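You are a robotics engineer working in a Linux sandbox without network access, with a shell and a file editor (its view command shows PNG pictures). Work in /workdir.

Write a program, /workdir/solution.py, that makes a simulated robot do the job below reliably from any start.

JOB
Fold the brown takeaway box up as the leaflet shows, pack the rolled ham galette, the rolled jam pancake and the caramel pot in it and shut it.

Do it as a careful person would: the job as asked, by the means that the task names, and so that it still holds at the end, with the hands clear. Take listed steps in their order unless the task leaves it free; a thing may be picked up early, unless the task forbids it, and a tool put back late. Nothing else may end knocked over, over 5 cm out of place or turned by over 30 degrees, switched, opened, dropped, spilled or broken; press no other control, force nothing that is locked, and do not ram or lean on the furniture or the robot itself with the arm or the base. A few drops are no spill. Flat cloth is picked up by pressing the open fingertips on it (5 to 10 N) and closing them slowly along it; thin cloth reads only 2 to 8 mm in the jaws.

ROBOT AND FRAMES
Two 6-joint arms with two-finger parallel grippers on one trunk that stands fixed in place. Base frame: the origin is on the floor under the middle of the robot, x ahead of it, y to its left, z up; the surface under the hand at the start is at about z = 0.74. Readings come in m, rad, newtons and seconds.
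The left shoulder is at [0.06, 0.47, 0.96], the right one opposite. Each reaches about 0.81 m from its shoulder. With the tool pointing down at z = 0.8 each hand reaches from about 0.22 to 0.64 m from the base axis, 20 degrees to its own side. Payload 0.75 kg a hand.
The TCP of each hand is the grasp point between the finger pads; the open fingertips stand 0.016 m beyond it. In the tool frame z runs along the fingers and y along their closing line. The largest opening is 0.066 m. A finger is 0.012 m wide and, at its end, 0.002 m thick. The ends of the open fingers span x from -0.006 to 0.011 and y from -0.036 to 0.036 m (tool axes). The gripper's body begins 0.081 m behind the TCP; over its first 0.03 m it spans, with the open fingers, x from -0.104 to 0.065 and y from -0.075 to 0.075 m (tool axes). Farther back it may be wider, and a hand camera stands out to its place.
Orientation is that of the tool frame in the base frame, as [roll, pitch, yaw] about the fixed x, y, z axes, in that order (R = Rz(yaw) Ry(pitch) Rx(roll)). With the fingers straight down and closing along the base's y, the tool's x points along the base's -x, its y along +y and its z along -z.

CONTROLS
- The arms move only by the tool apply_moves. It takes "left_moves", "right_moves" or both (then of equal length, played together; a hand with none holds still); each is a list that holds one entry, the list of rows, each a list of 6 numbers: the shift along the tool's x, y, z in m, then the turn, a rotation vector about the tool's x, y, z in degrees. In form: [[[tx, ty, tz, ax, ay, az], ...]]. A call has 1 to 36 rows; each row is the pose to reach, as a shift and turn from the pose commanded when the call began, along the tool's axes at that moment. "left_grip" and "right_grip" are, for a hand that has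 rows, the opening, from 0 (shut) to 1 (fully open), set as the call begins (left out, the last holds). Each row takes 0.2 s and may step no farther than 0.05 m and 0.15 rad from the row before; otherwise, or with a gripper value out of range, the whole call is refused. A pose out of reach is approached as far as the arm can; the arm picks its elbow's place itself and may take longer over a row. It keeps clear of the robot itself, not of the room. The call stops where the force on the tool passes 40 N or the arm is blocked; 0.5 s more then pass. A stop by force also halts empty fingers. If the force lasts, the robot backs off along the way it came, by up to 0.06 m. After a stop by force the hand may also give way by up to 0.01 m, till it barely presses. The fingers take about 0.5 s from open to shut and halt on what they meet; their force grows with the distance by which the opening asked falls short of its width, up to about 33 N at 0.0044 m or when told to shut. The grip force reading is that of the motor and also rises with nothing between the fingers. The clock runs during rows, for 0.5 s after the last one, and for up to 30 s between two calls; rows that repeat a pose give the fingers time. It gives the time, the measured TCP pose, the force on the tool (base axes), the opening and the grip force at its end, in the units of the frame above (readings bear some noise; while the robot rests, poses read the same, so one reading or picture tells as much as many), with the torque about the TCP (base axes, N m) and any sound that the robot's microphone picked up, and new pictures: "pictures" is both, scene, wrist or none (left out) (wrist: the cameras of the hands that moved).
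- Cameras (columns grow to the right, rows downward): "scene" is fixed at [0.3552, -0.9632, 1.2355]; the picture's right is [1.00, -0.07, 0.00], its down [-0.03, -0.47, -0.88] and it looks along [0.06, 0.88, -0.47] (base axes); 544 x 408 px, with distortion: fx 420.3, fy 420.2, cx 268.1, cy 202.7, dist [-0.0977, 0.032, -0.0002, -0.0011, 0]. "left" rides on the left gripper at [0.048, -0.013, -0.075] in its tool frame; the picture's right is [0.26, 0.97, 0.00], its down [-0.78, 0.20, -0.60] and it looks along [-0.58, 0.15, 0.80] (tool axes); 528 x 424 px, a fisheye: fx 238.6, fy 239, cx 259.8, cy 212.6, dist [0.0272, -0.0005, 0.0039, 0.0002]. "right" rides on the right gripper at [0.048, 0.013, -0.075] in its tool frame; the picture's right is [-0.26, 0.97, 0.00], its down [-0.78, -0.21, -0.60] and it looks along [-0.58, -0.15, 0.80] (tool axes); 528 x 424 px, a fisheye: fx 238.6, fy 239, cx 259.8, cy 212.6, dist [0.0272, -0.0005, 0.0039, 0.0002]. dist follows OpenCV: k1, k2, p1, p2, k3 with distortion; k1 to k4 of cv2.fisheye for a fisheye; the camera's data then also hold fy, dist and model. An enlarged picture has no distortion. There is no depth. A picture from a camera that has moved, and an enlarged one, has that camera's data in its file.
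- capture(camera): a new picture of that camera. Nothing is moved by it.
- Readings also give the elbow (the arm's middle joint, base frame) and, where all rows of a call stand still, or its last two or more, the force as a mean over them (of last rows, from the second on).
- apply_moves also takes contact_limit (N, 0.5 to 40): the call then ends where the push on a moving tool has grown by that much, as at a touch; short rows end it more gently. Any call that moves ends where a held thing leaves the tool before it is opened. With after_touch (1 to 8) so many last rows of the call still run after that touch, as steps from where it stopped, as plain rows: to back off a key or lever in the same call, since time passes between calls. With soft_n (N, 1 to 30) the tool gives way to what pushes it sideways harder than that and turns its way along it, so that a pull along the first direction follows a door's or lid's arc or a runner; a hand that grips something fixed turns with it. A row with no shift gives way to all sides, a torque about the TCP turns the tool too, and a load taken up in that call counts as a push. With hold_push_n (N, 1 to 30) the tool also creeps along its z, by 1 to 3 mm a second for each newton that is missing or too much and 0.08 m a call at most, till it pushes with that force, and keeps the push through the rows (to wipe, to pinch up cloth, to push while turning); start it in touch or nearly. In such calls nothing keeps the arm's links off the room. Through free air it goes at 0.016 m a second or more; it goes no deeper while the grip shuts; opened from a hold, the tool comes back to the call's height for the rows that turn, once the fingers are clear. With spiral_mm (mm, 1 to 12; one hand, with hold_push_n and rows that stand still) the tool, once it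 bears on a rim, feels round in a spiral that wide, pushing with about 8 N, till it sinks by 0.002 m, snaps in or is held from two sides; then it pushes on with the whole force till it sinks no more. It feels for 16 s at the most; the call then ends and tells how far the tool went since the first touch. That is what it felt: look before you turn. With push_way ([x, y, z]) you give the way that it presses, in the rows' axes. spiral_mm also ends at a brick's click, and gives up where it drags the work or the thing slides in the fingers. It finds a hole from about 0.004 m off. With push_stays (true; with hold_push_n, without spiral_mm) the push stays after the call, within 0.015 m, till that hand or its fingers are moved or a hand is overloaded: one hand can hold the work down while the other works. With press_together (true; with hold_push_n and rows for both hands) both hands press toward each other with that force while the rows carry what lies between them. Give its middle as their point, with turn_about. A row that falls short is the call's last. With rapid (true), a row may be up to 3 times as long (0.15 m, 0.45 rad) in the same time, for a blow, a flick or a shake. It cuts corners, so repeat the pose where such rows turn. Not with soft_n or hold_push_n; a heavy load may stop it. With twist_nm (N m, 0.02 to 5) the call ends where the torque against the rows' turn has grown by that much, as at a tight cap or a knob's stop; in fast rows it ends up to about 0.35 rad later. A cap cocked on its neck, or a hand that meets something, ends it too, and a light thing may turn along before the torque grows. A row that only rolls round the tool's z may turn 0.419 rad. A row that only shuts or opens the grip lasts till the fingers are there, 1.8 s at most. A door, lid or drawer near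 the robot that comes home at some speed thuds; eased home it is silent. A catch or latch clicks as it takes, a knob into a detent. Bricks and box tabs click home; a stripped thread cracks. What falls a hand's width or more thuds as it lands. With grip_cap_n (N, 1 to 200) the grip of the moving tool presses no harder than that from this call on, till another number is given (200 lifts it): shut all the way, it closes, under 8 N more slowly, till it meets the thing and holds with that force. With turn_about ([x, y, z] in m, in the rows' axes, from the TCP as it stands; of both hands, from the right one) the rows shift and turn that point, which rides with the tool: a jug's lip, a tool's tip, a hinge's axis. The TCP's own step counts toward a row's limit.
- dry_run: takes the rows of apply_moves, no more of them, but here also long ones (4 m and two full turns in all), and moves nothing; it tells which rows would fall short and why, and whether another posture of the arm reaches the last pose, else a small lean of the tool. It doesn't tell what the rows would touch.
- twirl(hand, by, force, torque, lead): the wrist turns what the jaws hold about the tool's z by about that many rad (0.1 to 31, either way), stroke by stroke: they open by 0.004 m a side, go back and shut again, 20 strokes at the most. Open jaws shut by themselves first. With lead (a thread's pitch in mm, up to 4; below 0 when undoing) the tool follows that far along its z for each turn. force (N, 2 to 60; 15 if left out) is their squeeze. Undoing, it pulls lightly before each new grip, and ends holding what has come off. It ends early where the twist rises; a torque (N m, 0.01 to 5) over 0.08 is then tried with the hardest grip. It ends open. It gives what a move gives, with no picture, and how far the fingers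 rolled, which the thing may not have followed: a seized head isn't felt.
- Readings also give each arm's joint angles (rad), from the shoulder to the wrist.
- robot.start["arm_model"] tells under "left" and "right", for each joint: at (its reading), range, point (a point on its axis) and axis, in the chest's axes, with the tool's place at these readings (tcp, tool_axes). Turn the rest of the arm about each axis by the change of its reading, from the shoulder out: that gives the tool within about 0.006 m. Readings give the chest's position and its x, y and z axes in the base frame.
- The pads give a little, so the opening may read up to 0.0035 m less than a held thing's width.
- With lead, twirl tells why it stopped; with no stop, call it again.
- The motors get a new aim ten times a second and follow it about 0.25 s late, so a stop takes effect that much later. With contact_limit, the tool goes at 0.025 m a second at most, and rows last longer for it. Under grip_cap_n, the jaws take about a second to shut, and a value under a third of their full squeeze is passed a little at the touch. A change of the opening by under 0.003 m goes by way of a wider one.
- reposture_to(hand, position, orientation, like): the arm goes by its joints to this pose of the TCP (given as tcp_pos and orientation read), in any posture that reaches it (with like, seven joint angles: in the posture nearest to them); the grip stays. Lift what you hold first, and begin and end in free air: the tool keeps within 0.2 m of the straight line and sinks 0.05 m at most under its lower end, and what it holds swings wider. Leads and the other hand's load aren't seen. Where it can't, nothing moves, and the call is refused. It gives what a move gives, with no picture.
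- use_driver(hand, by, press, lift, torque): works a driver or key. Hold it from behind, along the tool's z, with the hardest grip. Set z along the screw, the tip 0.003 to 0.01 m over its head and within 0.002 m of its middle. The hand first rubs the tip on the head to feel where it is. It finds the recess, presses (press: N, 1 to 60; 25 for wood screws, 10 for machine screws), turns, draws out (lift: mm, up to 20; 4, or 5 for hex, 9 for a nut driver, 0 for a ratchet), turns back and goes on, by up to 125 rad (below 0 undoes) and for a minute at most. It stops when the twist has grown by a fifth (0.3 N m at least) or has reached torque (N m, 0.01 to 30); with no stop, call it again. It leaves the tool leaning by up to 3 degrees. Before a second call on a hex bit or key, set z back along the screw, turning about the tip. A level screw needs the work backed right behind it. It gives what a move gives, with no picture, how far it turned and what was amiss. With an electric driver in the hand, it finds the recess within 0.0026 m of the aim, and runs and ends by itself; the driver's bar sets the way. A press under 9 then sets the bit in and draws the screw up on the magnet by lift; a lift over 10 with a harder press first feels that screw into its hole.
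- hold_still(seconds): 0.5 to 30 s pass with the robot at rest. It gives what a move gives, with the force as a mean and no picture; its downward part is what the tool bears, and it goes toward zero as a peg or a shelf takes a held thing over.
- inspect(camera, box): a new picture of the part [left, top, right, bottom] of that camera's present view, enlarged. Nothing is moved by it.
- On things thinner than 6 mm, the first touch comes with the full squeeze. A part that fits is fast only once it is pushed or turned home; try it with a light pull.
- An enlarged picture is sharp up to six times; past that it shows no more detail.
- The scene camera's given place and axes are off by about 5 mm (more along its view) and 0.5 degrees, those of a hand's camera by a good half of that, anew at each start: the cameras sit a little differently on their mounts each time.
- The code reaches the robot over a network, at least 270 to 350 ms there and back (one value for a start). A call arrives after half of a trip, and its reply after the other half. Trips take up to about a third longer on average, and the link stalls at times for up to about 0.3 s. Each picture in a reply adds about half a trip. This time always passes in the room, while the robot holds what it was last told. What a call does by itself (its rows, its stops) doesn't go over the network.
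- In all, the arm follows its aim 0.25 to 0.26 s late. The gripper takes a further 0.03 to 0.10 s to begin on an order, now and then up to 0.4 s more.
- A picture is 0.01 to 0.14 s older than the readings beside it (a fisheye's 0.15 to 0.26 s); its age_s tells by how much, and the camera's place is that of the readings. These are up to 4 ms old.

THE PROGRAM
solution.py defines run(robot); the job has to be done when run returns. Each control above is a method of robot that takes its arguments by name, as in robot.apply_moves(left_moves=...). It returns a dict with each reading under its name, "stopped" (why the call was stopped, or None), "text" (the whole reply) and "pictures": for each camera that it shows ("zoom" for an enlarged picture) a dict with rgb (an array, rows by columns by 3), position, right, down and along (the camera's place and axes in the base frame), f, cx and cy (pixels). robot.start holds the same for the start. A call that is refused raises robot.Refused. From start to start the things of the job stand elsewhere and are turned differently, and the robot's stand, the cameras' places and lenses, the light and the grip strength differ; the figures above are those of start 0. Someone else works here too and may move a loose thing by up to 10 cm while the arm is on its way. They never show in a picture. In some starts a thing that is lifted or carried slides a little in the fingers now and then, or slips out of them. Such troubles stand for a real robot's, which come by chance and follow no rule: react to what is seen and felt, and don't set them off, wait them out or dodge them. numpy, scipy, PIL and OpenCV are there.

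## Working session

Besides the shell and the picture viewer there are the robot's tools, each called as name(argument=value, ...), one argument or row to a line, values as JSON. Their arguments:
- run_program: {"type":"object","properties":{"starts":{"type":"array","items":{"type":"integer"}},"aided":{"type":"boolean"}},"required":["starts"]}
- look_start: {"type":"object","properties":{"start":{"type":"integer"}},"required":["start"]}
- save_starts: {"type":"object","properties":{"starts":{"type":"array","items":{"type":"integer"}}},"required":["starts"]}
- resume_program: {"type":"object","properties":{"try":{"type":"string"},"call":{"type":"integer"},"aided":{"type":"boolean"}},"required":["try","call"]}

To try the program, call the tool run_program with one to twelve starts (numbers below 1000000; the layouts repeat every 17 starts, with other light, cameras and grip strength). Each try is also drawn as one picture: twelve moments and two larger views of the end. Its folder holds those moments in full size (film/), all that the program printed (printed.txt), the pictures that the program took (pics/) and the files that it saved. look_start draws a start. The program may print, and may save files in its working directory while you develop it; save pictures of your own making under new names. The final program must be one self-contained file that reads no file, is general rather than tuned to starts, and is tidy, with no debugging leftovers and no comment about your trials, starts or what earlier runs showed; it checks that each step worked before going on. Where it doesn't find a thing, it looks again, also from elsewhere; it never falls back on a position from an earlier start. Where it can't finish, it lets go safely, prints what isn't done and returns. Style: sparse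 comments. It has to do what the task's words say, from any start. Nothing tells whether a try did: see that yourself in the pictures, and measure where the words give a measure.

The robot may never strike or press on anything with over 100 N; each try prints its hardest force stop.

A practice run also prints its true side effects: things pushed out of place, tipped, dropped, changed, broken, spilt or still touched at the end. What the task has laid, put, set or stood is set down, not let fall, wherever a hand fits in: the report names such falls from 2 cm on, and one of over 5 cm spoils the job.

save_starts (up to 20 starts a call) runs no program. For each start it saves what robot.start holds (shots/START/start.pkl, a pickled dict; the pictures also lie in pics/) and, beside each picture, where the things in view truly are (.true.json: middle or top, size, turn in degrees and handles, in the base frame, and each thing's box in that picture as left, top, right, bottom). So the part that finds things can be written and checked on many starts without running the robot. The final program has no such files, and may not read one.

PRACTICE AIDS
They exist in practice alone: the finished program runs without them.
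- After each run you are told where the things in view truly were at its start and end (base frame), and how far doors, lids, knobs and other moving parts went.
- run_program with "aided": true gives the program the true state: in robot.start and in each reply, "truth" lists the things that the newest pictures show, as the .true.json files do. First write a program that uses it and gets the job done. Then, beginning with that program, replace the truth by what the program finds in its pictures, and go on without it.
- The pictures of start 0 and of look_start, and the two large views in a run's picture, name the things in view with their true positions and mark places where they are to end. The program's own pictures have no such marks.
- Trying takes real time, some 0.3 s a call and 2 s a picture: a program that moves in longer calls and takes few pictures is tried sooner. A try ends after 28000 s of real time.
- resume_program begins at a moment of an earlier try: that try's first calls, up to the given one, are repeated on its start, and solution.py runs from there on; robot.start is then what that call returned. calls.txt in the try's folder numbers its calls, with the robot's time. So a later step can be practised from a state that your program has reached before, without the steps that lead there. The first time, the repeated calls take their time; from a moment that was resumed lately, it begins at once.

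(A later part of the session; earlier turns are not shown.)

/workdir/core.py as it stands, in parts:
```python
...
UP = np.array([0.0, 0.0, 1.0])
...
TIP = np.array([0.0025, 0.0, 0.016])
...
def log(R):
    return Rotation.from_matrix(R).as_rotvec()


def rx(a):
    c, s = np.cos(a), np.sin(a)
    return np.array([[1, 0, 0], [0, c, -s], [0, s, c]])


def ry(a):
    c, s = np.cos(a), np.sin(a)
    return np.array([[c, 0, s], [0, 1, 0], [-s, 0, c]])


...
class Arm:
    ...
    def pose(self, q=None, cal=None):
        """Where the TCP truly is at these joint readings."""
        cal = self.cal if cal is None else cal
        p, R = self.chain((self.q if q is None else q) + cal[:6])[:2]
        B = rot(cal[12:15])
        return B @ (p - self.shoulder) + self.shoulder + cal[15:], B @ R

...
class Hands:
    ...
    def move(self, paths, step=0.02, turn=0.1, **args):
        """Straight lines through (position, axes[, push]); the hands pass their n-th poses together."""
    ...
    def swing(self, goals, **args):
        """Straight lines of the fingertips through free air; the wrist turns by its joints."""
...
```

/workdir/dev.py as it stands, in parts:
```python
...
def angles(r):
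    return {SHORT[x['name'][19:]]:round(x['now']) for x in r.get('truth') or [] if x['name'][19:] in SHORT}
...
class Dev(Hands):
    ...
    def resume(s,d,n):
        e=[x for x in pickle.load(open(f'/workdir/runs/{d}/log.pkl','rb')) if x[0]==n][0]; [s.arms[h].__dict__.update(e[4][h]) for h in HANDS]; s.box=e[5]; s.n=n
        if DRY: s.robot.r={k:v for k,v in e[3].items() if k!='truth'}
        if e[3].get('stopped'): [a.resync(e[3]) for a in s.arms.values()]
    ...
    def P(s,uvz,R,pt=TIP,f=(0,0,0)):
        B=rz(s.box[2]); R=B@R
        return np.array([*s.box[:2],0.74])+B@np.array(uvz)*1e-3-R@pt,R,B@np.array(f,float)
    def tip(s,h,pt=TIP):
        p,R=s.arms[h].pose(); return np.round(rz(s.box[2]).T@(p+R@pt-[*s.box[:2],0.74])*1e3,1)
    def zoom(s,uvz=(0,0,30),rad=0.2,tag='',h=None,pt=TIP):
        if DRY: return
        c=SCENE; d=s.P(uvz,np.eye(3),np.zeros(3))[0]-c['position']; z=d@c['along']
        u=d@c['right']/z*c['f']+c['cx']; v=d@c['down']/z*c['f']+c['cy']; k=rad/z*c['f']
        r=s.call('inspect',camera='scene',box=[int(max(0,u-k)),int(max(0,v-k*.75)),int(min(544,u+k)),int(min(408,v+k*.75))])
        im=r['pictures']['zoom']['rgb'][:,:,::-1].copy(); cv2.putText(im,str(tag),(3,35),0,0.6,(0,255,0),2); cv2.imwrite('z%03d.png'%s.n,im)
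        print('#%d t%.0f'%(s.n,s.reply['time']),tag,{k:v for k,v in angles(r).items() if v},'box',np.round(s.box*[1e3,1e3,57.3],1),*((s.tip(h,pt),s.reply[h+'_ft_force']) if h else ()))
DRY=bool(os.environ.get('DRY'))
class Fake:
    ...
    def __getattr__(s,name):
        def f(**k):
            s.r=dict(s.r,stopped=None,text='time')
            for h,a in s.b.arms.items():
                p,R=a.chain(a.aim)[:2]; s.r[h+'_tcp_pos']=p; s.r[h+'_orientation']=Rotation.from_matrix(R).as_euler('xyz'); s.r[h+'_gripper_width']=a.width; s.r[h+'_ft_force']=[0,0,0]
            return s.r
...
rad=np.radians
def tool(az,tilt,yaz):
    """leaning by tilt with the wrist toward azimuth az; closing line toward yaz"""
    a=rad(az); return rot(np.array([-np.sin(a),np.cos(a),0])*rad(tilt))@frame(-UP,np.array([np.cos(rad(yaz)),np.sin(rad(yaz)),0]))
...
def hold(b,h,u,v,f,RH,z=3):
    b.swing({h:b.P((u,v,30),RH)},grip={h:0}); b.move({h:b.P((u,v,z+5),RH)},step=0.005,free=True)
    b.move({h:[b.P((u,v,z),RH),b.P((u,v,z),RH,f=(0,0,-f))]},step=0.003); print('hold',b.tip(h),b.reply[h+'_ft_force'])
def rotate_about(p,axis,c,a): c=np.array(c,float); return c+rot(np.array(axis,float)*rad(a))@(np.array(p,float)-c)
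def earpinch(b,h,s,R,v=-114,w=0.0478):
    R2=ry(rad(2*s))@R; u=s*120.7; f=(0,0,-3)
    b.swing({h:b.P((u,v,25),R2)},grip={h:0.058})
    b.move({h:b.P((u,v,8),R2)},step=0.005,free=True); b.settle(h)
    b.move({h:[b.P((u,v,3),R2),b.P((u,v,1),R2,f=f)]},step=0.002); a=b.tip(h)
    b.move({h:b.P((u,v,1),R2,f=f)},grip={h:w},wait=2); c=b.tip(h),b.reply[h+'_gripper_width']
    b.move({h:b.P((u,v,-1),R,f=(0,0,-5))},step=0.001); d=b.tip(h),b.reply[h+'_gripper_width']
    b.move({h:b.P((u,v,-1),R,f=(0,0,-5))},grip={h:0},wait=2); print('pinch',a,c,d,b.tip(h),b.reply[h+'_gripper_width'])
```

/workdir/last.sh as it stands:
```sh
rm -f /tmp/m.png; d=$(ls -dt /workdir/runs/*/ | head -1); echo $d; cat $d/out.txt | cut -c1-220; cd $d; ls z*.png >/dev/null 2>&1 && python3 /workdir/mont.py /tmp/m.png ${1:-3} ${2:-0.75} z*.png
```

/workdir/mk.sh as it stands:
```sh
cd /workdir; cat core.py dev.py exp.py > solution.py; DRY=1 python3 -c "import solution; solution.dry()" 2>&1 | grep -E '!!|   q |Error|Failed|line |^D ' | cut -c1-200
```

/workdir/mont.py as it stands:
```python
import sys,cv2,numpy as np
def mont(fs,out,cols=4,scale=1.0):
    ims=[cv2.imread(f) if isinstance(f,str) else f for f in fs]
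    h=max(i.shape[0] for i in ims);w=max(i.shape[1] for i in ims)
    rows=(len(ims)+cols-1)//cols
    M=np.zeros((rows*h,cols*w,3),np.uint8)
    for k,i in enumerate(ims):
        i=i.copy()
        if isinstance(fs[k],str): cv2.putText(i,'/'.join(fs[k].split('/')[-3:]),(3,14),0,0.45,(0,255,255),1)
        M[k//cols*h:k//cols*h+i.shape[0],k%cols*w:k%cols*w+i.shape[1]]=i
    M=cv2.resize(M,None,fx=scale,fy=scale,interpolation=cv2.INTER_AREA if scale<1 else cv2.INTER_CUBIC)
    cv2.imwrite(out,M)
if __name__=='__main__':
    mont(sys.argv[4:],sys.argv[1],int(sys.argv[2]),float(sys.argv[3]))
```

View /tmp/m.png

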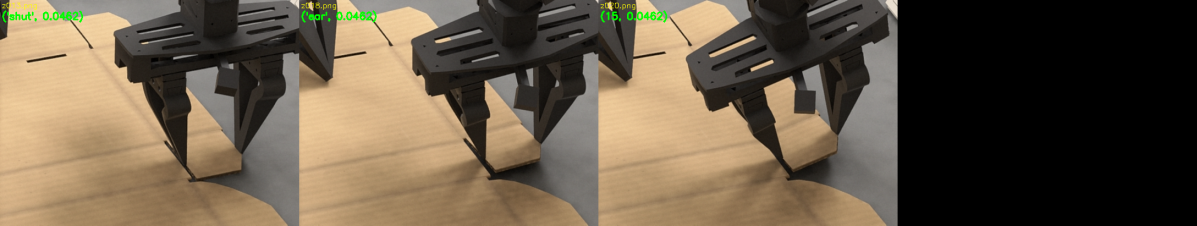

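```bash
cd /workdir && cat > exp.py <<'E'
START=12
def go(b):
    b.resume('024_start12',16)
    h='right'; s=1; v=-112; F=TIP+[0,-0.033,0]
    def st(t,pt=TIP): b.zoom((s*70,v+50,20),0.13,tag=(t,b.reply['right_gripper_width']),h=h,pt=pt); print('     L',b.tip('left'),b.reply['left_ft_force'])
    R=tool(0,0,180)
    def PP(e,a,r,lean=0,pt=TIP,z=0.7):
        p=rotate_about((121,-80.7-r,z),(-1,0,0),(0,-80.7,1.5),e)
        return b.P(rotate_about(p,(0,-1,0),(94,0,1.5),a),ry(rad(lean-a))@R,pt)
    b.move({h:[PP(e,e/12,31) for e in np.linspace(0,42,8)]},step=0.003); st('ear')
    b.move({h:PP(42,3.5,31)},grip={h:0.06},wait=2); st('let')
    G=TIP-[0,0,0.007]
    b.move({h:PP(16,0,36,8,G,1.5)},step=0.004)
    b.move({h:PP(16,0,36,8,G,1.5)},grip={h:0},wait=3); st('pinch2'); a0=0
    for a1 in(20,40,58):
        b.move({h:[PP(16,a,36,8,G,1.5) for a in np.linspace(a0,a1,4)]},step=0.004); st(a1); a0=a1
    b.move({h:[PP(16,a,36,8,G,1.5) for a in np.linspace(a0,30,4)]})
    b.move({h:b.arms[h].pose(b.arms[h].aim)},grip={h:0.066},wait=2); st('open')
    p,R1=b.arms[h].pose(); b.move({h:(p+0.04*UP,R1)})
    def W(a):
        e=rotate_about((147,-45,0),(0,-1,0),(94,0,1.5),a)
        if a<90: return b.P(e-[0,0,8],R,F)
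        return b.P(rotate_about((139,-45,0),(0,-1,0),(94,0,1.5),a),R,F)
    R=rx(rad(20))@R
    b.move({h:[b.P((152,-45,50),R,F),b.P((152,-45,14),R,F)]},step=0.01); a0=25
    for a1 in(60,90,115,140,165):
        b.move({h:[W(a) for a in np.linspace(a0,a1,4)]},step=0.005); st(a1,F); a0=a1
    b.move({h:[W(a) for a in np.linspace(a0,80,7)]},step=0.01); st('off',F)
E
sh mk.sh
```

```text
  !! 32 go:b.move({h:[W(a) for a in np.linspace(a0,a1,4)]},st {'arms': 11}
  !! 33 go:b.move({h:[W(a) for a in np.linspace(a0,80,7)]},st {'arms': 11}
```

resume_program(
  try="024_start12",
  call=16,
  aided=true,
)

```text
start 12: the program ran to its end; ended at 51 s after 8 calls; force stops 0; side effects: crepe box is still touched; picture: runs/025_start12/film.png
truly, at the start (base frame, m): brown takeaway box middle [0.4, -0.122, 0.741], turned 179.0 degrees; rolled ham galette middle [0.539, 0.119, 0.752], turned 26.0 degrees; brown takeaway box inside top [0.4, -0.124, 0.743], turned 179.0 degrees; rolled jam pancake middle [0.425, 0.163, 0.752], turned -98.0 degrees; caramel pot middle [0.336, 0.225, 0.749], turned 149.0 degrees; brown takeaway box inner wall middle [0.402, 0.048, 0.741], turned to -0.0 degrees (shut 90.0, open 0.0); brown takeaway box wall top middle [0.402, 0.019, 0.741], turned to -0.0 degrees (shut 90.0, open 0.0); brown takeaway box front wall middle [0.401, -0.011, 0.741], turned to -0.0 degrees (shut 90.0, open 0.0); brown takeaway box right front ear middle [0.281, -0.01, 0.741], turned to -0.0 degrees (shut 90.0, open 0.0); brown takeaway box right side middle [0.279, -0.12, 0.741], turned to 0.0 degrees (shut 90.0, open 0.0); brown takeaway box left front ear middle [0.522, -0.014, 0.741], turned to -0.0 degrees (shut 90.0, open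 0.0); brown takeaway box right back ear middle [0.278, -0.23, 0.741], turned to 0.0 degrees (shut 90.0, open 0.0); brown takeaway box back wall middle [0.398, -0.233, 0.741], turned to -0.0 degrees (shut 90.0, open 0.0); brown takeaway box right lid wing middle [0.287, -0.34, 0.741], turned to 0.0 degrees (shut 90.0, open 0.0); brown takeaway box left side middle [0.52, -0.124, 0.741], turned to 0.0 degrees (shut 90.0, open 0.0); brown takeaway box lid middle [0.397, -0.338, 0.741], turned to 0.0 degrees (shut 90.0, open 0.0)
truly, at the end (base frame, m): brown takeaway box middle [0.362, -0.114, 0.741], turned 175.0 degrees; rolled ham galette middle [0.539, 0.119, 0.752], turned 26.0 degrees; brown takeaway box inside top [0.361, -0.116, 0.743], turned 175.0 degrees; caramel pot middle [0.336, 0.225, 0.749], turned 149.0 degrees; brown takeaway box left back ear middle [0.472, -0.234, 0.746], turned to 8.5 degrees (shut 90.0, open 0.0); brown takeaway box front wall middle [0.371, -0.004, 0.742], turned to 0.2 degrees (shut 90.0, open 0.0); brown takeaway box wall top middle [0.374, 0.026, 0.742], turned to -0.0 degrees (shut 90.0, open 0.0); brown takeaway box left side middle [0.482, -0.125, 0.742], turned to 0.0 degrees (shut 90.0, open 0.0); brown takeaway box left lid wing middle [0.452, -0.343, 0.742], turned to 0.2 degrees (shut 90.0, open 0.0); brown takeaway box left front ear middle [0.491, -0.015, 0.742], turned to 0.0 degrees (shut 90.0, open 0.0); brown takeaway box inner wall middle [0.376, 0.055, 0.742], turned to -0.0 degrees (shut 90.0, open 0.0); brown takeaway box back wall middle [0.352, -0.225, 0.742], turned to 0.0 degrees (shut 90.0, open 0.0); brown takeaway box right side middle [0.241, -0.104, 0.742], turned to 0.2 degrees (shut 90.0, open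 0.0); brown takeaway box right front ear middle [0.251, 0.006, 0.742], turned to 0.2 degrees (shut 90.0, open 0.0); brown takeaway box lid middle [0.343, -0.33, 0.742], turned to -0.0 degrees (shut 90.0, open 0.0); brown takeaway box right back ear middle [0.232, -0.213, 0.742], turned to 0.1 degrees (shut 90.0, open 0.0)
truly, parts that move: brown takeaway box inner wall turns from 90 (shut) to 0 (open) degrees: -0 at the start, -0 to -0 on the way, -0 at the end; brown takeaway box wall top turns from 90 (shut) to 0 (open) degrees: -0 at the start, -0 to -0 on the way, -0 at the end; brown takeaway box front wall turns from 90 (shut) to 0 (open) degrees: -0 at the start, -0 to 0.2 on the way, 0.2 at the end; brown takeaway box right front ear turns from 90 (shut) to 0 (open) degrees: -0 at the start, -0 to 0.2 on the way, 0.2 at the end; brown takeaway box right side turns from 90 (shut) to 0 (open) degrees: 0 at the start, 0 to 0.2 on the way, 0.2 at the end; brown takeaway box left front ear turns from 90 (shut) to 0 (open) degrees: -0 at the start, -0 to -0 on the way, 0 at the end; brown takeaway box right back ear turns from 90 (shut) to 0 (open) degrees: 0 at the start, 0 to 0.1 on the way, 0.1 at the end; brown takeaway box back wall turns from 90 (shut) to 0 (open) degrees: -0 at the start, -0 to 0.1 on the way, 0 at the end
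```

```bash
cd /workdir && sh last.sh 4 0.55
```

```text
/workdir/runs/025_start12/
#18 t42 ('ear', 0.0462) {'EBp': 28, 'Sp': 4} box [ 366.  -114.2   -2.1] [ 121.5 -108.6   20.4] [14.1, 8.3, -8.9]
     L [22.4 35.9  5.9] [-3.8, 6.2, 22.5]
#20 t44 ('let', 0.0602) {'EBp': 8, 'Sp': 1} box [ 366.  -114.2   -2.1] [ 121.5 -106.2   23.8] [12.1, 8.2, -5.2]
     L [22.4 35.9  5.9] [-3.6, 5.3, 21.8]
#23 t48 ('pinch2', 0.0459) {'EBp': 9, 'Sp': 1} box [ 365.6 -114.    -2.4] [ 122.1 -117.2    4.4] [-8.2, -4.0, 2.8]
     L [22.5 35.6  5.9] [-3.8, 5.2, 22.7]
   >> stopped in row 6 (right hand): the held thing left the tool; the commanded pose is now the measured one
Traceback (most recent call last):
  File "solution.py", line 336, in run
    try: go(b)
         ~~^^^
  File "solution.py", line 379, in go
    b.move({h:[PP(16,a,36,8,G,1.5) for a in np.linspace(a0,a1,4)]},step=0.004); st(a1); a0=a1
    ~~~~~~^^^^^^^^^^^^^^^^^^^^^^^^^^^^^^^^^^^^^^^^^^^^^^^^^^^^^^^^^^^^^^^^^^^^
  File "solution.py", line 197, in move
    return self.play(rows, **args)
           ~~~~~~~~~^^^^^^^^^^^^^^
  File "solution.py", line 300, in play
    return super().play(rows,**k)
           ~~~~~~~~~~~~^^^^^^^^^^
  File "solution.py", line 240, in play
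    raise Failed(reply["stopped"])
<run_path>.Failed: stopped in row 6 (right hand): the held thing left the tool; the commanded pose is now the measured one
```

View /tmp/m.png

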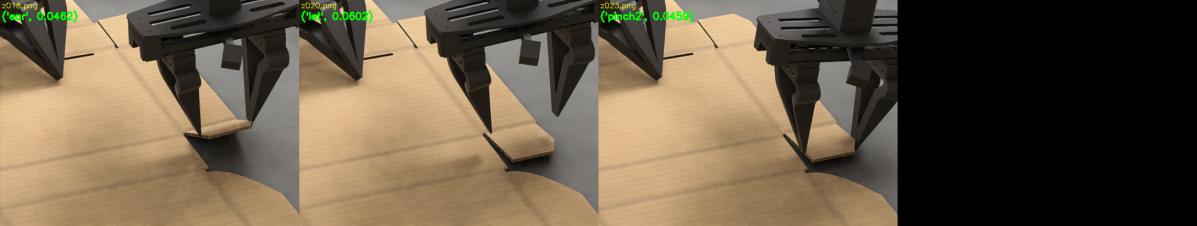

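```bash
cd /workdir && cat > exp.py <<'E'
START=12
def go(b):
    b.resume('024_start12',16)
    h='right'; s=1; v=-112; F=TIP+[0,-0.033,0]
    def st(t,pt=TIP): b.zoom((s*70,v+50,20),0.13,tag=(t,b.reply['right_gripper_width']),h=h,pt=pt); print('     L',b.tip('left'),b.reply['left_ft_force']); return angles(b.log[-1][3]).get('Sp',0) if not DRY else 20
    R=tool(0,0,180)
    def PP(e,a,r,lean=0,pt=TIP,z=0.7):
        p=rotate_about((122,-80.7-r,z),(-1,0,0),(0,-80.7,1.5),e)
        return b.P(rotate_about(p,(0,-1,0),(94,0,1.5),a),ry(rad(lean-a))@R,pt)
    try:
        b.move({h:[PP(min(12,a*1.2),a,32) for a in np.linspace(7,49,7)]},turn=0.14); st('up')
        b.move({h:PP(12,35,32)},turn=0.14,grip={h:0.066},wait=1)
    except Failed:
        print(b.tip(h)); b.move({'left':b.P((20,35,3),tool(110,42,20),f=(0,0,-15))})
    a0=st('open')
    p,R1=b.arms[h].pose(); b.move({h:(p+0.03*UP,R1)},grip={h:0.066})
    def W(a):
        R1=ry(rad(np.interp(a,[10,60],[12,0])))@rx(rad(20))@R
        e=rotate_about((147,-45,0),(0,-1,0),(94,0,1.5),a)
        if a<90: return b.P(e-[3,0,min(8,e[2]-2)],R1,F,(-5,0,0))
        return b.P(rotate_about((139,-45,0),(0,-1,0),(94,0,1.5),a),R1,F,(-8*np.sin(rad(a)),0,8*np.cos(rad(a))))
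    p,R1,_=W(a0)
    b.swing({h:(p+[0.01,0,0.03],R1)}); b.move({h:(p+[0.01,0,0],R1)},step=0.01)
    for a1 in(45,90,115,140,165):
        b.move({h:[W(a) for a in np.linspace(a0,a1,4)]},step=0.005); st(a1,F); a0=a1
    b.move({h:[W(a)[:2] for a in np.linspace(a0,70,7)]},step=0.01); st('off',F)
E
sh mk.sh
```

```text
  !! 26 go:b.move({h:[W(a) for a in np.linspace(a0,a1,4)]},st {'arms': 11}
  !! 27 go:b.move({h:[W(a)[:2] for a in np.linspace(a0,70,7)] {'arms': 11}
```

resume_program(
  try="024_start12",
  call=16,
  aided=true,
)

```text
start 12: the program ran to its end; ended at 68 s after 18 calls; force stops 0; side effects: crepe box is still touched; picture: runs/026_start12/film.png
truly, at the start (base frame, m): brown takeaway box middle [0.4, -0.122, 0.741], turned 179.0 degrees; rolled ham galette middle [0.539, 0.119, 0.752], turned 26.0 degrees; brown takeaway box inside top [0.4, -0.124, 0.743], turned 179.0 degrees; rolled jam pancake middle [0.425, 0.163, 0.752], turned -98.0 degrees; caramel pot middle [0.336, 0.225, 0.749], turned 149.0 degrees; brown takeaway box inner wall middle [0.402, 0.048, 0.741], turned to -0.0 degrees (shut 90.0, open 0.0); brown takeaway box wall top middle [0.402, 0.019, 0.741], turned to -0.0 degrees (shut 90.0, open 0.0); brown takeaway box front wall middle [0.401, -0.011, 0.741], turned to -0.0 degrees (shut 90.0, open 0.0); brown takeaway box right front ear middle [0.281, -0.01, 0.741], turned to -0.0 degrees (shut 90.0, open 0.0); brown takeaway box right side middle [0.279, -0.12, 0.741], turned to 0.0 degrees (shut 90.0, open 0.0); brown takeaway box left front ear middle [0.522, -0.014, 0.741], turned to -0.0 degrees (shut 90.0, open 0.0); brown takeaway box right back ear middle [0.278, -0.23, 0.741],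 turned to 0.0 degrees (shut 90.0, open 0.0); brown takeaway box back wall middle [0.398, -0.233, 0.741], turned to -0.0 degrees (shut 90.0, open 0.0); brown takeaway box right lid wing middle [0.287, -0.34, 0.741], turned to 0.0 degrees (shut 90.0, open 0.0); brown takeaway box left side middle [0.52, -0.124, 0.741], turned to 0.0 degrees (shut 90.0, open 0.0); brown takeaway box lid middle [0.397, -0.338, 0.741], turned to 0.0 degrees (shut 90.0, open 0.0)
truly, at the end (base frame, m): brown takeaway box middle [0.367, -0.115, 0.741], turned 178.0 degrees; rolled ham galette middle [0.539, 0.119, 0.752], turned 26.0 degrees; brown takeaway box inside top [0.367, -0.117, 0.743], turned 178.0 degrees; rolled jam pancake middle [0.425, 0.163, 0.752], turned -98.0 degrees; caramel pot middle [0.336, 0.225, 0.749], turned 149.0 degrees; brown takeaway box front wall middle [0.37, -0.005, 0.742], turned to 0.1 degrees (shut 90.0, open 0.0); brown takeaway box left side middle [0.487, -0.119, 0.742], turned to 1.1 degrees (shut 90.0, open 0.0); brown takeaway box left back ear middle [0.483, -0.229, 0.742], turned to 0.2 degrees (shut 90.0, open 0.0); brown takeaway box wall top middle [0.371, 0.025, 0.742], turned to -0.0 degrees (shut 90.0, open 0.0); brown takeaway box back wall middle [0.363, -0.226, 0.741], turned to 0.0 degrees (shut 90.0, open 0.0); brown takeaway box left front ear middle [0.491, -0.009, 0.742], turned to 0.0 degrees (shut 90.0, open 0.0); brown takeaway box inner wall middle [0.372, 0.055, 0.742], turned to -0.0 degrees (shut 90.0, open 0.0); brown takeaway box right side middle [0.246, -0.111, 0.742], turned to 0.1 degrees (shut 90.0, open 0.0); brown takeaway box right front ear middle [0.25, -0.001, 0.742], turned to 0.0 degrees (shut 90.0, open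 0.0); brown takeaway box left lid wing middle [0.469, -0.339, 0.742], turned to 0.2 degrees (shut 90.0, open 0.0); brown takeaway box lid middle [0.359, -0.331, 0.742], turned to -0.0 degrees (shut 90.0, open 0.0)
truly, parts that move: brown takeaway box inner wall turns from 90 (shut) to 0 (open) degrees: -0 at the start, -0 to -0 on the way, -0 at the end; brown takeaway box wall top turns from 90 (shut) to 0 (open) degrees: -0 at the start, -0 to -0 on the way, -0 at the end; brown takeaway box front wall turns from 90 (shut) to 0 (open) degrees: -0 at the start, -0 to 0.1 on the way, 0.1 at the end; brown takeaway box right front ear turns from 90 (shut) to 0 (open) degrees: -0 at the start, -0 to -0 on the way, 0 at the end; brown takeaway box right side turns from 90 (shut) to 0 (open) degrees: 0 at the start, 0 to 0.1 on the way, 0.1 at the end; brown takeaway box left front ear turns from 90 (shut) to 0 (open) degrees: -0 at the start, -0 to -0 on the way, 0 at the end; brown takeaway box right back ear turns from 90 (shut) to 0 (open) degrees: 0 at the start, 0 to 0.1 on the way, 0.1 at the end; brown takeaway box back wall turns from 90 (shut) to 0 (open) degrees: -0 at the start, -0 to -0 on the way, 0 at the end
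```

```bash
cd /workdir && sh last.sh 4 0.55
```

```text
/workdir/runs/026_start12/
   >> stopped in row 5 (right hand): the held thing left the tool; the commanded pose is now the measured one
[ 118.7 -115.    20.2]
#19 t41 ('open', 0.0) {} box [ 367.  -114.6   -1.4] [ 118.  -114.2   19. ] [-7.7, -5.7, 2.0]
     L [22.6 35.7  6. ] [-2.5, 4.8, 21.3]
#24 t52 (45, 0.0659) {'Sp': 1} box [ 366.8 -115.    -1.8] [127.  -45.   26.9] [11.1, 7.4, -5.6]
     L [22.2 35.6  6.2] [-2.3, 4.3, 19.7]
#26 t55 (90, 0.0659) {'Sp': 1} box [ 366.8 -115.    -1.8] [ 89.9 -45.4  41.7] [11.0, 6.6, -5.7]
     L [22.2 35.6  6.2] [-2.2, 3.0, 20.4]
#28 t58 (115, 0.0659) {'Sp': 1} box [ 366.8 -115.    -1.8] [ 69.3 -46.2  34.9] [9.6, 7.1, -6.2]
     L [22.2 35.5  6.2] [-2.4, 4.0, 20.6]
#30 t61 (140, 0.0659) {'Sp': 1} box [ 366.8 -115.    -1.8] [ 53.5 -46.9  23.1] [4.7, 2.7, 0.5]
     L [22.2 35.5  6.2] [-2.4, 4.3, 20.2]
  !! 31 go:b.move({h:[W(a) for a in np.linspace(a0,a1,4)]},st {'arms': 11}
#32 t64 (165, 0.0659) {'Sp': 1} box [ 367.  -115.    -1.9] [ 45.3 -46.4   6.8] [2.1, 1.4, 4.1]
     L [22.  35.4  6.2] [-2.0, 2.3, 19.7]
  !! 33 go:b.move({h:[W(a)[:2] for a in np.linspace(a0,70,7)] {'arms': 11}
#34 t68 ('off', 0.0659) {'Sp': 1} box [ 367.  -115.2   -2.1] [112.8 -45.8  42.4] [-10.9, -5.5, 2.3]
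     L [21.9 35.7  6.2] [-1.6, 3.4, 20.0]
```

View /tmp/m.png

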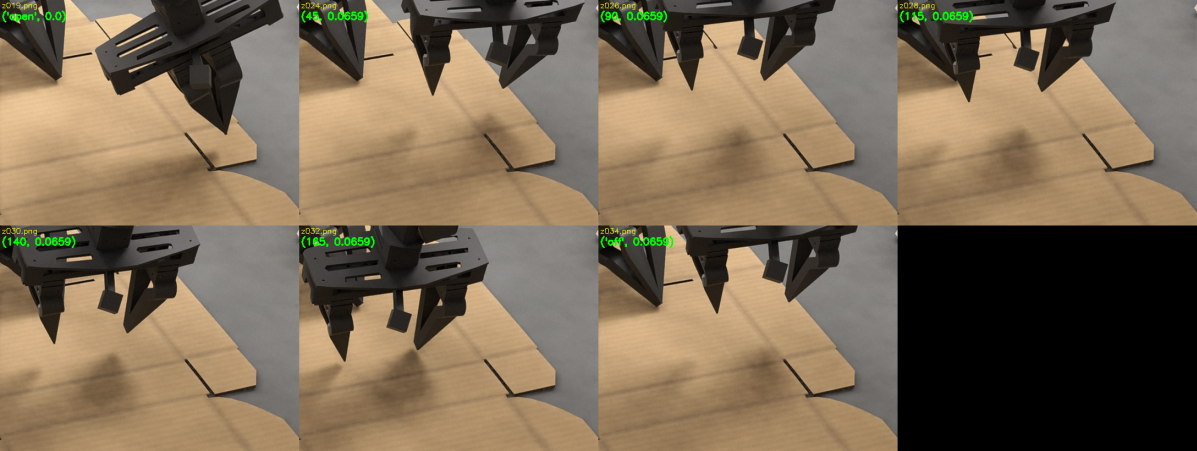

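```bash
cd /workdir && python3 - <<'E'
s=open('exp.py').read()
a=s.index("    try:"); c=s.index("    a0=st('open')")
s=s[:a]+'''    b.move({'left':b.P((50,0,15),tool(120,50,30))}); hold(b,'left',20,35,15,tool(110,42,20))
    G=TIP-[0,0,0.012]
    b.move({h:PP(26,0,36,4,G,1.5)},step=0.004,free=True)
    b.move({h:PP(26,0,36,4,G,1.5)},grip={h:0},wait=3); st('pinch2'); a0=0
    try:
        for a1 in(12,24,36,50):
            b.move({h:[PP(26,a,36,4,G,1.5) for a in np.linspace(a0,a1,4)]},step=0.004); st(a1); a0=a1; print('    T',b.reply['right_ft_torque'])
        b.move({h:PP(26,35,36,4,G,1.5)},turn=0.14,grip={h:0.066},wait=1)
    except Failed:
        print(b.tip(h)); b.move({'left':b.P((20,35,3),tool(110,42,20),f=(0,0,-15))})
'''+s[c:]
s=s.replace("b.resume('024_start12',16)","b.resume('020_start12',34); b.arms['left'].width=0")
open('exp.py','w').write(s)
E
sh mk.sh
```

```text
  File "<string>", line 1, in <module>
  File "/workdir/solution.py", line 329, in dry
  File "/workdir/solution.py", line 379, in go
KeyError: 'right_ft_torque'
  !! 35 go:b.move({'left':b.P((50,0,15),tool(120,50,30))}); h {'ltable': 11}
```

resume_program(
  try="020_start12",
  call=34,
  aided=true,
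)

```text
start 12: the program ran to its end; ended at 118 s after 32 calls; force stops 0; side effects: crepe box is still touched; crepe box left side is still touched; picture: runs/027_start12/film.png
truly, at the start (base frame, m): brown takeaway box middle [0.4, -0.122, 0.741], turned 179.0 degrees; rolled ham galette middle [0.539, 0.119, 0.752], turned 26.0 degrees; brown takeaway box inside top [0.4, -0.124, 0.743], turned 179.0 degrees; rolled jam pancake middle [0.425, 0.163, 0.752], turned -98.0 degrees; caramel pot middle [0.336, 0.225, 0.749], turned 149.0 degrees; brown takeaway box inner wall middle [0.402, 0.048, 0.741], turned to -0.0 degrees (shut 90.0, open 0.0); brown takeaway box wall top middle [0.402, 0.019, 0.741], turned to -0.0 degrees (shut 90.0, open 0.0); brown takeaway box front wall middle [0.401, -0.011, 0.741], turned to -0.0 degrees (shut 90.0, open 0.0); brown takeaway box right front ear middle [0.281, -0.01, 0.741], turned to -0.0 degrees (shut 90.0, open 0.0); brown takeaway box right side middle [0.279, -0.12, 0.741], turned to 0.0 degrees (shut 90.0, open 0.0); brown takeaway box left front ear middle [0.522, -0.014, 0.741], turned to -0.0 degrees (shut 90.0, open 0.0); brown takeaway box right back ear middle [0.278, -0.23, 0.741], turned to 0.0 degrees (shut 90.0, open 0.0); brown takeaway box back wall middle [0.398, -0.233, 0.741], turned to -0.0 degrees (shut 90.0, open 0.0); brown takeaway box right lid wing middle [0.287, -0.34, 0.741], turned to 0.0 degrees (shut 90.0, open 0.0); brown takeaway box left side middle [0.52, -0.124, 0.741], turned to 0.0 degrees (shut 90.0, open 0.0); brown takeaway box lid middle [0.397, -0.338, 0.741], turned to 0.0 degrees (shut 90.0, open 0.0)
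truly, at the end (base frame, m): brown takeaway box middle [0.345, -0.116, 0.741], turned 164.0 degrees; rolled ham galette middle [0.539, 0.119, 0.752], turned 26.0 degrees; brown takeaway box inside top [0.344, -0.118, 0.743], turned 164.0 degrees; rolled jam pancake middle [0.425, 0.163, 0.752], turned -98.0 degrees; caramel pot middle [0.336, 0.225, 0.749], turned 149.0 degrees; brown takeaway box left side middle [0.449, -0.145, 0.764], turned to 57.9 degrees (shut 90.0, open 0.0); brown takeaway box left back ear middle [0.41, -0.246, 0.771], turned to 25.2 degrees (shut 90.0, open 0.0); brown takeaway box front wall middle [0.375, -0.009, 0.742], turned to 0.4 degrees (shut 90.0, open 0.0); brown takeaway box wall top middle [0.383, 0.019, 0.742], turned to -0.0 degrees (shut 90.0, open 0.0); brown takeaway box left front ear middle [0.478, -0.039, 0.764], turned to 0.1 degrees (shut 90.0, open 0.0); brown takeaway box back wall middle [0.315, -0.223, 0.741], turned to 0.0 degrees (shut 90.0, open 0.0); brown takeaway box inner wall middle [0.391, 0.048, 0.742], turned to -0.0 degrees (shut 90.0, open 0.0); brown takeaway box right side middle [0.229, -0.084, 0.742], turned to 0.3 degrees (shut 90.0, open 0.0); brown takeaway box right front ear middle [0.258, 0.022, 0.742], turned to 0.7 degrees (shut 90.0, open 0.0); brown takeaway box left lid wing middle [0.392, -0.357, 0.742], turned to 0.1 degrees (shut 90.0, open 0.0); brown takeaway box lid middle [0.287, -0.324, 0.742], turned to -0.0 degrees (shut 90.0, open 0.0)
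truly, parts that move: brown takeaway box inner wall turns from 90 (shut) to 0 (open) degrees: -0 at the start, -0 to -0 on the way, -0 at the end; brown takeaway box wall top turns from 90 (shut) to 0 (open) degrees: -0 at the start, -0 to -0 on the way, -0 at the end; brown takeaway box front wall turns from 90 (shut) to 0 (open) degrees: -0 at the start, -0 to 0.8 on the way, 0.4 at the end; brown takeaway box right front ear turns from 90 (shut) to 0 (open) degrees: -0 at the start, -0 to 0.7 on the way, 0.7 at the end; brown takeaway box right side turns from 90 (shut) to 0 (open) degrees: 0 at the start, 0 to 0.3 on the way, 0.3 at the end; brown takeaway box left front ear turns from 90 (shut) to 0 (open) degrees: -0 at the start, -0 to 0.1 on the way, 0.1 at the end; brown takeaway box right back ear turns from 90 (shut) to 0 (open) degrees: 0 at the start, 0 to 0.2 on the way, 0.2 at the end; brown takeaway box back wall turns from 90 (shut) to 0 (open) degrees: -0 at the start, -2.9 to 0.1 on the way, 0 at the end
```

```bash
cd /workdir && sh last.sh 4 0.55
```

```text
/workdir/runs/027_start12/
  !! 35 go:b.move({'left':b.P((50,0,15),tool(120,50,30))}); h {'ltable': 11}
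hold [21.5 32.8  6. ] [-1.8, 3.1, 21.6]
#41 t78 ('pinch2', 0.0462) {'EBp': 26, 'Sp': 1} box [ 371.2 -113.2   -1.6] [ 122.5 -113.1    6.2] [-11.3, -4.8, 4.6]
     L [21.7 33.1  6. ] [-1.3, 2.1, 21.3]
#43 t80 (12, 0.0462) {'EBp': 25, 'Sp': 13} box [ 371.4 -113.2   -1.6] [ 120.5 -113.2   11.4] [11.6, 8.1, -6.3]
     L [21.5 33.   6. ] [-1.6, 3.6, 22.6]
    T [-0.06, 0.35, -0.04]
#45 t82 (24, 0.0462) {'EBp': 26, 'Sp': 25} box [ 371.4 -113.2   -1.6] [ 117.9 -113.2   16.3] [9.5, 6.8, -6.2]
     L [21.5 33.   6.1] [-2.7, 1.2, 22.2]
    T [-0.13, 0.38, -0.04]
#47 t84 (36, 0.0462) {'EBp': 26, 'Sp': 37} box [ 371.6 -113.2   -1.6] [ 114.2 -113.    20.8] [6.6, 6.2, -6.4]
     L [21.3 33.   6. ] [-1.7, 2.8, 21.6]
    T [-0.17, 0.31, -0.13]
#49 t87 (50, 0.0462) {'EBp': 25, 'Sp': 50} box [ 371.2 -113.2   -1.6] [ 109.7 -113.3   24.6] [-1.0, 1.0, 5.5]
     L [21.7 32.9  6.1] [-1.8, 1.5, 20.8]
    T [0.21, 0.44, 0.09]
#51 t89 ('open', 0.0659) {'EBp': 26, 'Sp': 22} box [ 371.2 -113.2   -1.6] [ 116.4 -112.4   21.7] [-1.2, -0.5, -5.3]
     L [21.7 32.8  6. ] [-2.5, 3.8, 21.8]
#56 t102 (45, 0.0659) {'EBp': 26, 'Sp': 48} box [ 371.2 -113.6   -1.6] [131.  -47.6  28.8] [16.5, 8.5, -6.6]
     L [21.7 33.   6. ] [-2.6, 3.0, 21.4]
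#58 t105 (90, 0.0659) {'EBp': 26, 'Sp': 92} box [ 371.2 -113.8   -1.6] [ 94.7 -48.3  43.7] [15.2, 7.0, -5.7]
     L [21.6 33.1  6.2] [-1.5, 2.9, 21.2]
#60 t108 (115, 0.0659) {'EBp': 26, 'Sp': 95} box [ 366.8 -114.8   -4. ] [ 92.2 -48.7  45.3] [17.1, 6.4, -2.4]
     L [21.5 33.   6. ] [-1.3, -0.2, 20.8]
#62 t111 (140, 0.0659) {'EBp': 26, 'Sp': 100, 'F': 1, 'B': -3, 'EFn': 1, 'L': 2} box [ 362.4 -115.8   -6. ] [ 90.1 -50.1  40. ] [18.0, 3.6, 10.3]
     L [22.  32.9  6.5] [-1.9, 1.1, 21.7]
  !! 63 go:b.move({h:[W(a) for a in np.linspace(a0,a1,4)]},st {'arms': 14}
#64 t114 (165, 0.0662) {'EBp': 25, 'Sp': 94, 'F': 1, 'EFn': 1} box [ 353.8 -116.4  -10.2] [ 94.9 -51.1  20.2] [18.2, 1.5, 9.2]
     L [22.8 32.9  6. ] [-3.5, 2.0, 22.1]
#66 t118 ('off', 0.0659) {'Sp': 58, 'EBp': 25, 'EFn': 1} box [ 344.6 -116.   -15.5] [124.8 -34.1  42.4] [-8.5, -6.0, 2.3]
     L [24.7 33.4  6. ] [-4.3, -0.4, 21.0]
```

View /tmp/m.png

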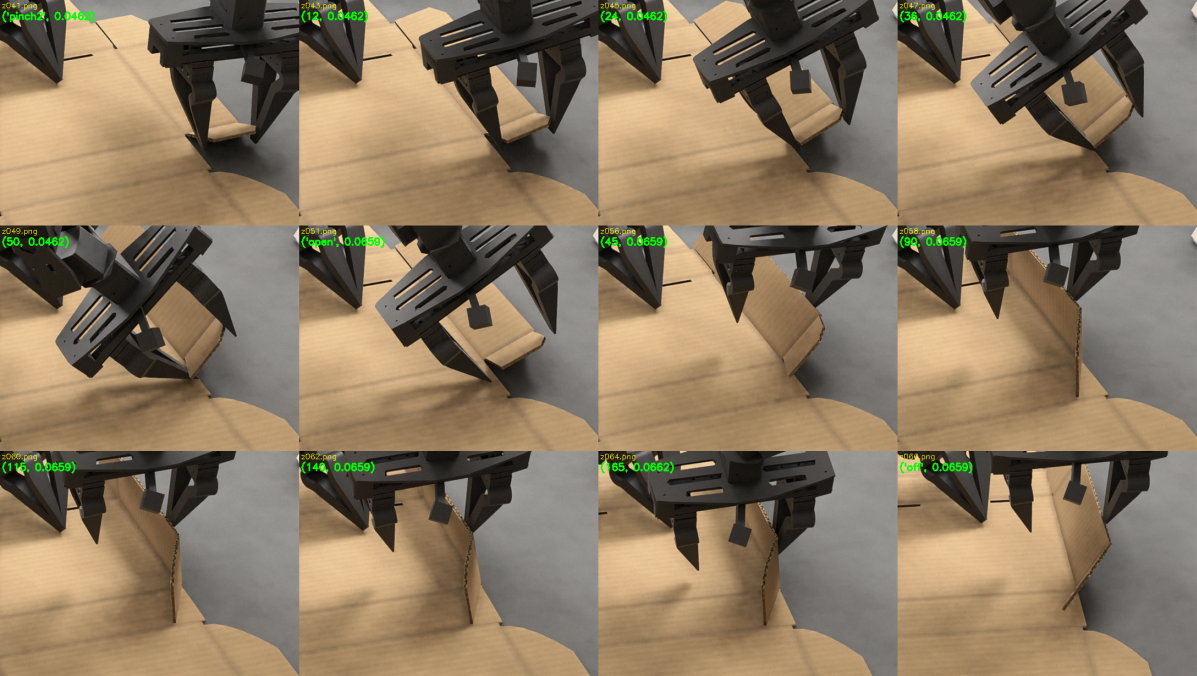

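```bash
cd /workdir
python3 - <<'E'
s=open('dev.py').read()
s=s.replace("s.r[h+'_ft_force']=[0,0,0]","s.r[h+'_ft_force']=s.r[h+'_ft_torque']=[0,0,0]")
s=s.replace("b.move({h:b.P((u,v,-1),R,f=(0,0,-5))},grip={h:0},wait=2)","b.move({h:b.P((u,v,-1),R,f=(0,0,-5))},grip={h:0},wait=2,grip_cap_n=cap)").replace("w=0.0478):","w=0.0478,cap=16):")
s=s.replace("b.swing({h:b.P((u,v,25),R2)},grip={h:0.058})","b.swing({h:b.P((u,v,25),R2)},grip={h:0.058},grip_cap_n=200)")
open('dev.py','w').write(s)
E
cat > exp.py <<'E'
START=12
def go(b):
    b.resume('009_start12',6)
    h='right'; v=-104
    def st(t,pt=TIP): b.zoom((s*110,v,10),0.07,tag=(t,b.reply['right_gripper_width']),h=h,pt=pt); return angles(b.log[-1][3]).get('Sp' if s>0 else 'Sn',0) if not DRY else 20
    R=tool(0,0,180)
    for s in(1,-1):
        I=TIP+[0,0.0235*s,0]
        for k in range(2):
            earpinch(b,h,s,R,v=v); st('shut',I)
            p0=b.arms[h].pose(b.arms[h].aim); c=p0[0]+p0[1]@I
            def PP(a):
                R1=b.P((0,0,0),ry(-s*rad(a))@R)[1]; return c+UP*0.003*np.sin(rad(a))-R1@I,R1,-4*UP
            try:
                a0=0
                for a1 in(20,45):
                    b.move({h:[PP(a) for a in np.linspace(a0,a1,6)[1:]]}); st(a1,I); a0=a1
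                b.move({h:PP(35)},grip={h:0.06},wait=1)
            except Failed: pass
            p,R1=b.arms[h].pose(); b.move({h:(p+0.04*UP,R1)},grip={h:0.06})
            if st('open')>12: break
E
sh mk.sh
```

```text
  !! 17 earpinch:b.swing({h:b.P((u,v,25),R2)},grip={h:0.058},grip_c {'rplat': 7}
  !! 18 earpinch:b.move({h:b.P((u,v,8),R2)},step=0.005,free=True);  {'rplat': 8}
  !! 19 earpinch:b.move({h:[b.P((u,v,3),R2),b.P((u,v,1),R2,f=f)]},s {'rplat': 3}
  !! 20 earpinch:b.move({h:b.P((u,v,1),R2,f=f)},grip={h:w},wait=2); {'rplat': 3}
  !! 21 earpinch:b.move({h:b.P((u,v,-1),R,f=(0,0,-5))},step=0.001); {'rplat': 3}
  !! 22 earpinch:b.move({h:b.P((u,v,-1),R,f=(0,0,-5))},grip={h:0},w {'rplat': 4}
  !! 23 go:b.move({h:[PP(a) for a in np.linspace(a0,a1,6)[1:] {'rplat': 12}
```

resume_program(
  try="009_start12",
  call=6,
  aided=true,
)

```text
start 12: the program ran to its end; ended at 106 s after 58 calls; force stops 0; side effects: none; picture: runs/028_start12/film.png
truly, at the start (base frame, m): brown takeaway box middle [0.4, -0.122, 0.741], turned 179.0 degrees; rolled ham galette middle [0.539, 0.119, 0.752], turned 26.0 degrees; brown takeaway box inside top [0.4, -0.124, 0.743], turned 179.0 degrees; rolled jam pancake middle [0.425, 0.163, 0.752], turned -98.0 degrees; caramel pot middle [0.336, 0.225, 0.749], turned 149.0 degrees; brown takeaway box inner wall middle [0.402, 0.048, 0.741], turned to -0.0 degrees (shut 90.0, open 0.0); brown takeaway box wall top middle [0.402, 0.019, 0.741], turned to -0.0 degrees (shut 90.0, open 0.0); brown takeaway box front wall middle [0.401, -0.011, 0.741], turned to -0.0 degrees (shut 90.0, open 0.0); brown takeaway box right front ear middle [0.281, -0.01, 0.741], turned to -0.0 degrees (shut 90.0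, open 0.0); brown takeaway box right side middle [0.279, -0.12, 0.741], turned to 0.0 degrees (shut 90.0, open 0.0); brown takeaway box left front ear middle [0.522, -0.014, 0.741], turned to -0.0 degrees (shut 90.0, open 0.0); brown takeaway box right back ear middle [0.278, -0.23, 0.741], turned to 0.0 degrees (shut 90.0, open 0.0); brown takeaway box back wall middle [0.398, -0.233, 0.741], turned to -0.0 degrees (shut 90.0, open 0.0); brown takeaway box right lid wing middle [0.287, -0.34, 0.741], turned to 0.0 degrees (shut 90.0, open 0.0); brown takeaway box left side middle [0.52, -0.124, 0.741], turned to 0.0 degrees (shut 90.0, open 0.0); brown takeaway box lid middle [0.397, -0.338, 0.741], turned to 0.0 degrees (shut 90.0, open 0.0)
truly, at the end (base frame, m): brown takeaway box middle [0.37, -0.109, 0.741], turned 176.0 degrees; rolled ham galette middle [0.539, 0.119, 0.752], turned 26.0 degrees; brown takeaway box inside top [0.37, -0.111, 0.743], turned 176.0 degrees; caramel pot middle [0.336, 0.225, 0.749], turned 149.0 degrees; brown takeaway box front wall middle [0.378, 0.002, 0.741], turned to -0.0 degrees (shut 90.0, open 0.0); brown takeaway box right back ear middle [0.243, -0.211, 0.742], turned to 0.2 degrees (shut 90.0, open 0.0); brown takeaway box wall top middle [0.38, 0.031, 0.741], turned to -0.0 degrees (shut 90.0, open 0.0); brown takeaway box inner wall middle [0.382, 0.061, 0.742], turned to 0.0 degrees (shut 90.0, open 0.0); brown takeaway box right side middle [0.25, -0.101, 0.742], turned to 0.1 degrees (shut 90.0, open 0.0); brown takeaway box back wall middle [0.363, -0.219, 0.741], turned to 0.0 degrees (shut 90.0, open 0.0); brown takeaway box right front ear middle [0.257, 0.009, 0.742], turned to 0.6 degrees (shut 90.0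, open 0.0); brown takeaway box left front ear middle [0.496, -0.007, 0.75], turned to -0.1 degrees (shut 90.0, open 0.0); brown takeaway box right lid wing middle [0.246, -0.321, 0.742], turned to 0.2 degrees (shut 90.0, open 0.0); brown takeaway box left side middle [0.489, -0.117, 0.75], turned to 19.5 degrees (shut 90.0, open 0.0); brown takeaway box lid middle [0.356, -0.325, 0.741], turned to -0.0 degrees (shut 90.0, open 0.0); brown takeaway box left back ear middle [0.482, -0.227, 0.751], turned to 1.0 degrees (shut 90.0, open 0.0)
truly, parts that move: brown takeaway box inner wall turns from 90 (shut) to 0 (open) degrees: -0 at the start, -0 to -0 on the way, 0 at the end; brown takeaway box wall top turns from 90 (shut) to 0 (open) degrees: -0 at the start, -0 to -0 on the way, -0 at the end; brown takeaway box front wall turns from 90 (shut) to 0 (open) degrees: -0 at the start, -0 to 0.2 on the way, -0 at the end; brown takeaway box right front ear turns from 90 (shut) to 0 (open) degrees: -0 at the start, -0 to 0.6 on the way, 0.6 at the end; brown takeaway box right side turns from 90 (shut) to 0 (open) degrees: 0 at the start, 0 to 0.1 on the way, 0.1 at the end; brown takeaway box left front ear turns from 90 (shut) to 0 (open) degrees: -0 at the start, -0.1 to -0 on the way, -0.1 at the end; brown takeaway box right back ear turns from 90 (shut) to 0 (open) degrees: 0 at the start, 0 to 0.3 on the way, 0.2 at the end; brown takeaway box back wall turns from 90 (shut) to 0 (open) degrees: -0 at the start, -0.2 to -0 on the way, 0 at the end
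```

```bash
cd /workdir && sh last.sh 4 0.55 | grep -v '!!'
```

```text
/workdir/runs/028_start12/
pinch [ 119.3 -105.1    1.7] (array([ 120.4, -105.8,    1.9]), 0.0505) (array([ 121.7, -105.1,    2.2]), 0.0489) [ 122.2 -105.5    1.7] 0.0467
#13 t29 ('shut', 0.0467) {'EBp': 1} box [ 368.  -112.8   -1.5] [  98.7 -105.5    1.7] [9.4, 4.9, -0.8]
   >> stopped in row 5 (right hand): the held thing left the tool; the commanded pose is now the measured one
#16 t33 ('open', 0.0602) {} box [ 363.6 -112.    -3.1] [ 129.7 -104.9   47.5] [-0.3, -0.8, -6.1]
pinch [ 118.2 -104.3    1.2] (array([ 121.2, -105.2,    1.4]), 0.05) (array([ 122.3, -105.9,   -0.3]), 0.0478) [ 122.3 -105.9   -0.2] 0.0467
#25 t47 ('shut', 0.0467) {'EBp': 1, 'Sp': 1} box [ 360.4 -111.    -3.1] [  99.  -105.8   -0.3] [9.7, 4.9, -0.1]
#27 t50 (20, 0.0467) {'Sp': 20} box [ 359.8 -111.    -3.7] [  99.8 -105.2    0.4] [8.1, 5.5, -1.2]
#29 t52 (45, 0.0464) {'EBp': -1, 'Sp': 45} box [ 361.4 -109.6   -4.5] [ 100.7 -104.8    1.8] [-0.1, 0.3, 12.8]
#32 t56 ('open', 0.0605) {'EBp': 1, 'Sp': 20, 'EFn': 1} box [ 364.8 -109.4   -4. ] [ 120.3 -106.4   57.9] [-0.2, -0.5, -5.9]
pinch [-120.  -104.7   11. ] (array([-119.9, -104.4,   10.8]), 0.0475) (array([-120.4, -105. ,    8.5]), 0.0475) [-120.3 -104.1    8.4] 0.0
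#41 t72 ('shut', 0.0) {'Sp': 20, 'EFn': 1, 'EBp': 1} box [ 364.8 -109.4   -4. ] [ -96.8 -104.1    8.3] [-0.7, -1.3, 2.7]
#43 t75 (20, 0.0) {'Sp': 20, 'EFn': 1, 'EBp': 1} box [ 364.8 -109.4   -4. ] [ -95.8 -104.     8.7] [-6.1, -4.9, 3.3]
#45 t77 (45, 0.0) {'Sp': 20, 'EFn': 1, 'EBp': 1} box [ 364.8 -109.4   -4. ] [ -96.2 -103.2    9.3] [-7.0, -6.0, 4.4]
#48 t81 ('open', 0.0594) {'Sp': 20, 'EFn': 1, 'EBp': 1} box [ 365.8 -109.4   -4. ] [-111.2 -102.2   72.7] [-0.9, -1.0, -7.6]
pinch [-120.5 -105.6   10.8] (array([-120.3, -105.1,   10.6]), 0.0475) (array([-121.2, -105.8,    8. ]), 0.0475) [-120.  -104.8    8.4] 0.0003
#57 t97 ('shut', 0.0003) {'Sp': 20, 'EFn': 1, 'EBp': 1} box [ 365.8 -109.4   -4. ] [ -96.5 -104.8    8.3] [-3.5, -3.7, 2.0]
#59 t100 (20, 0.0003) {'Sp': 20, 'EFn': 1, 'EBp': 1} box [ 365.8 -109.4   -4. ] [ -95.1 -105.4    7. ] [-7.1, -5.9, 3.0]
#61 t102 (45, 0.0003) {'Sp': 20, 'EFn': 1, 'EBp': 1} box [ 365.8 -109.4   -4. ] [ -97.3 -104.     5.4] [-6.3, -4.8, 3.2]
#64 t106 ('open', 0.0599) {'EFn': 1, 'Sp': 20, 'EBp': 1} box [ 370.4 -109.    -3.7] [-117.7 -102.3   66.5] [-0.7, -0.4, -6.2]
```

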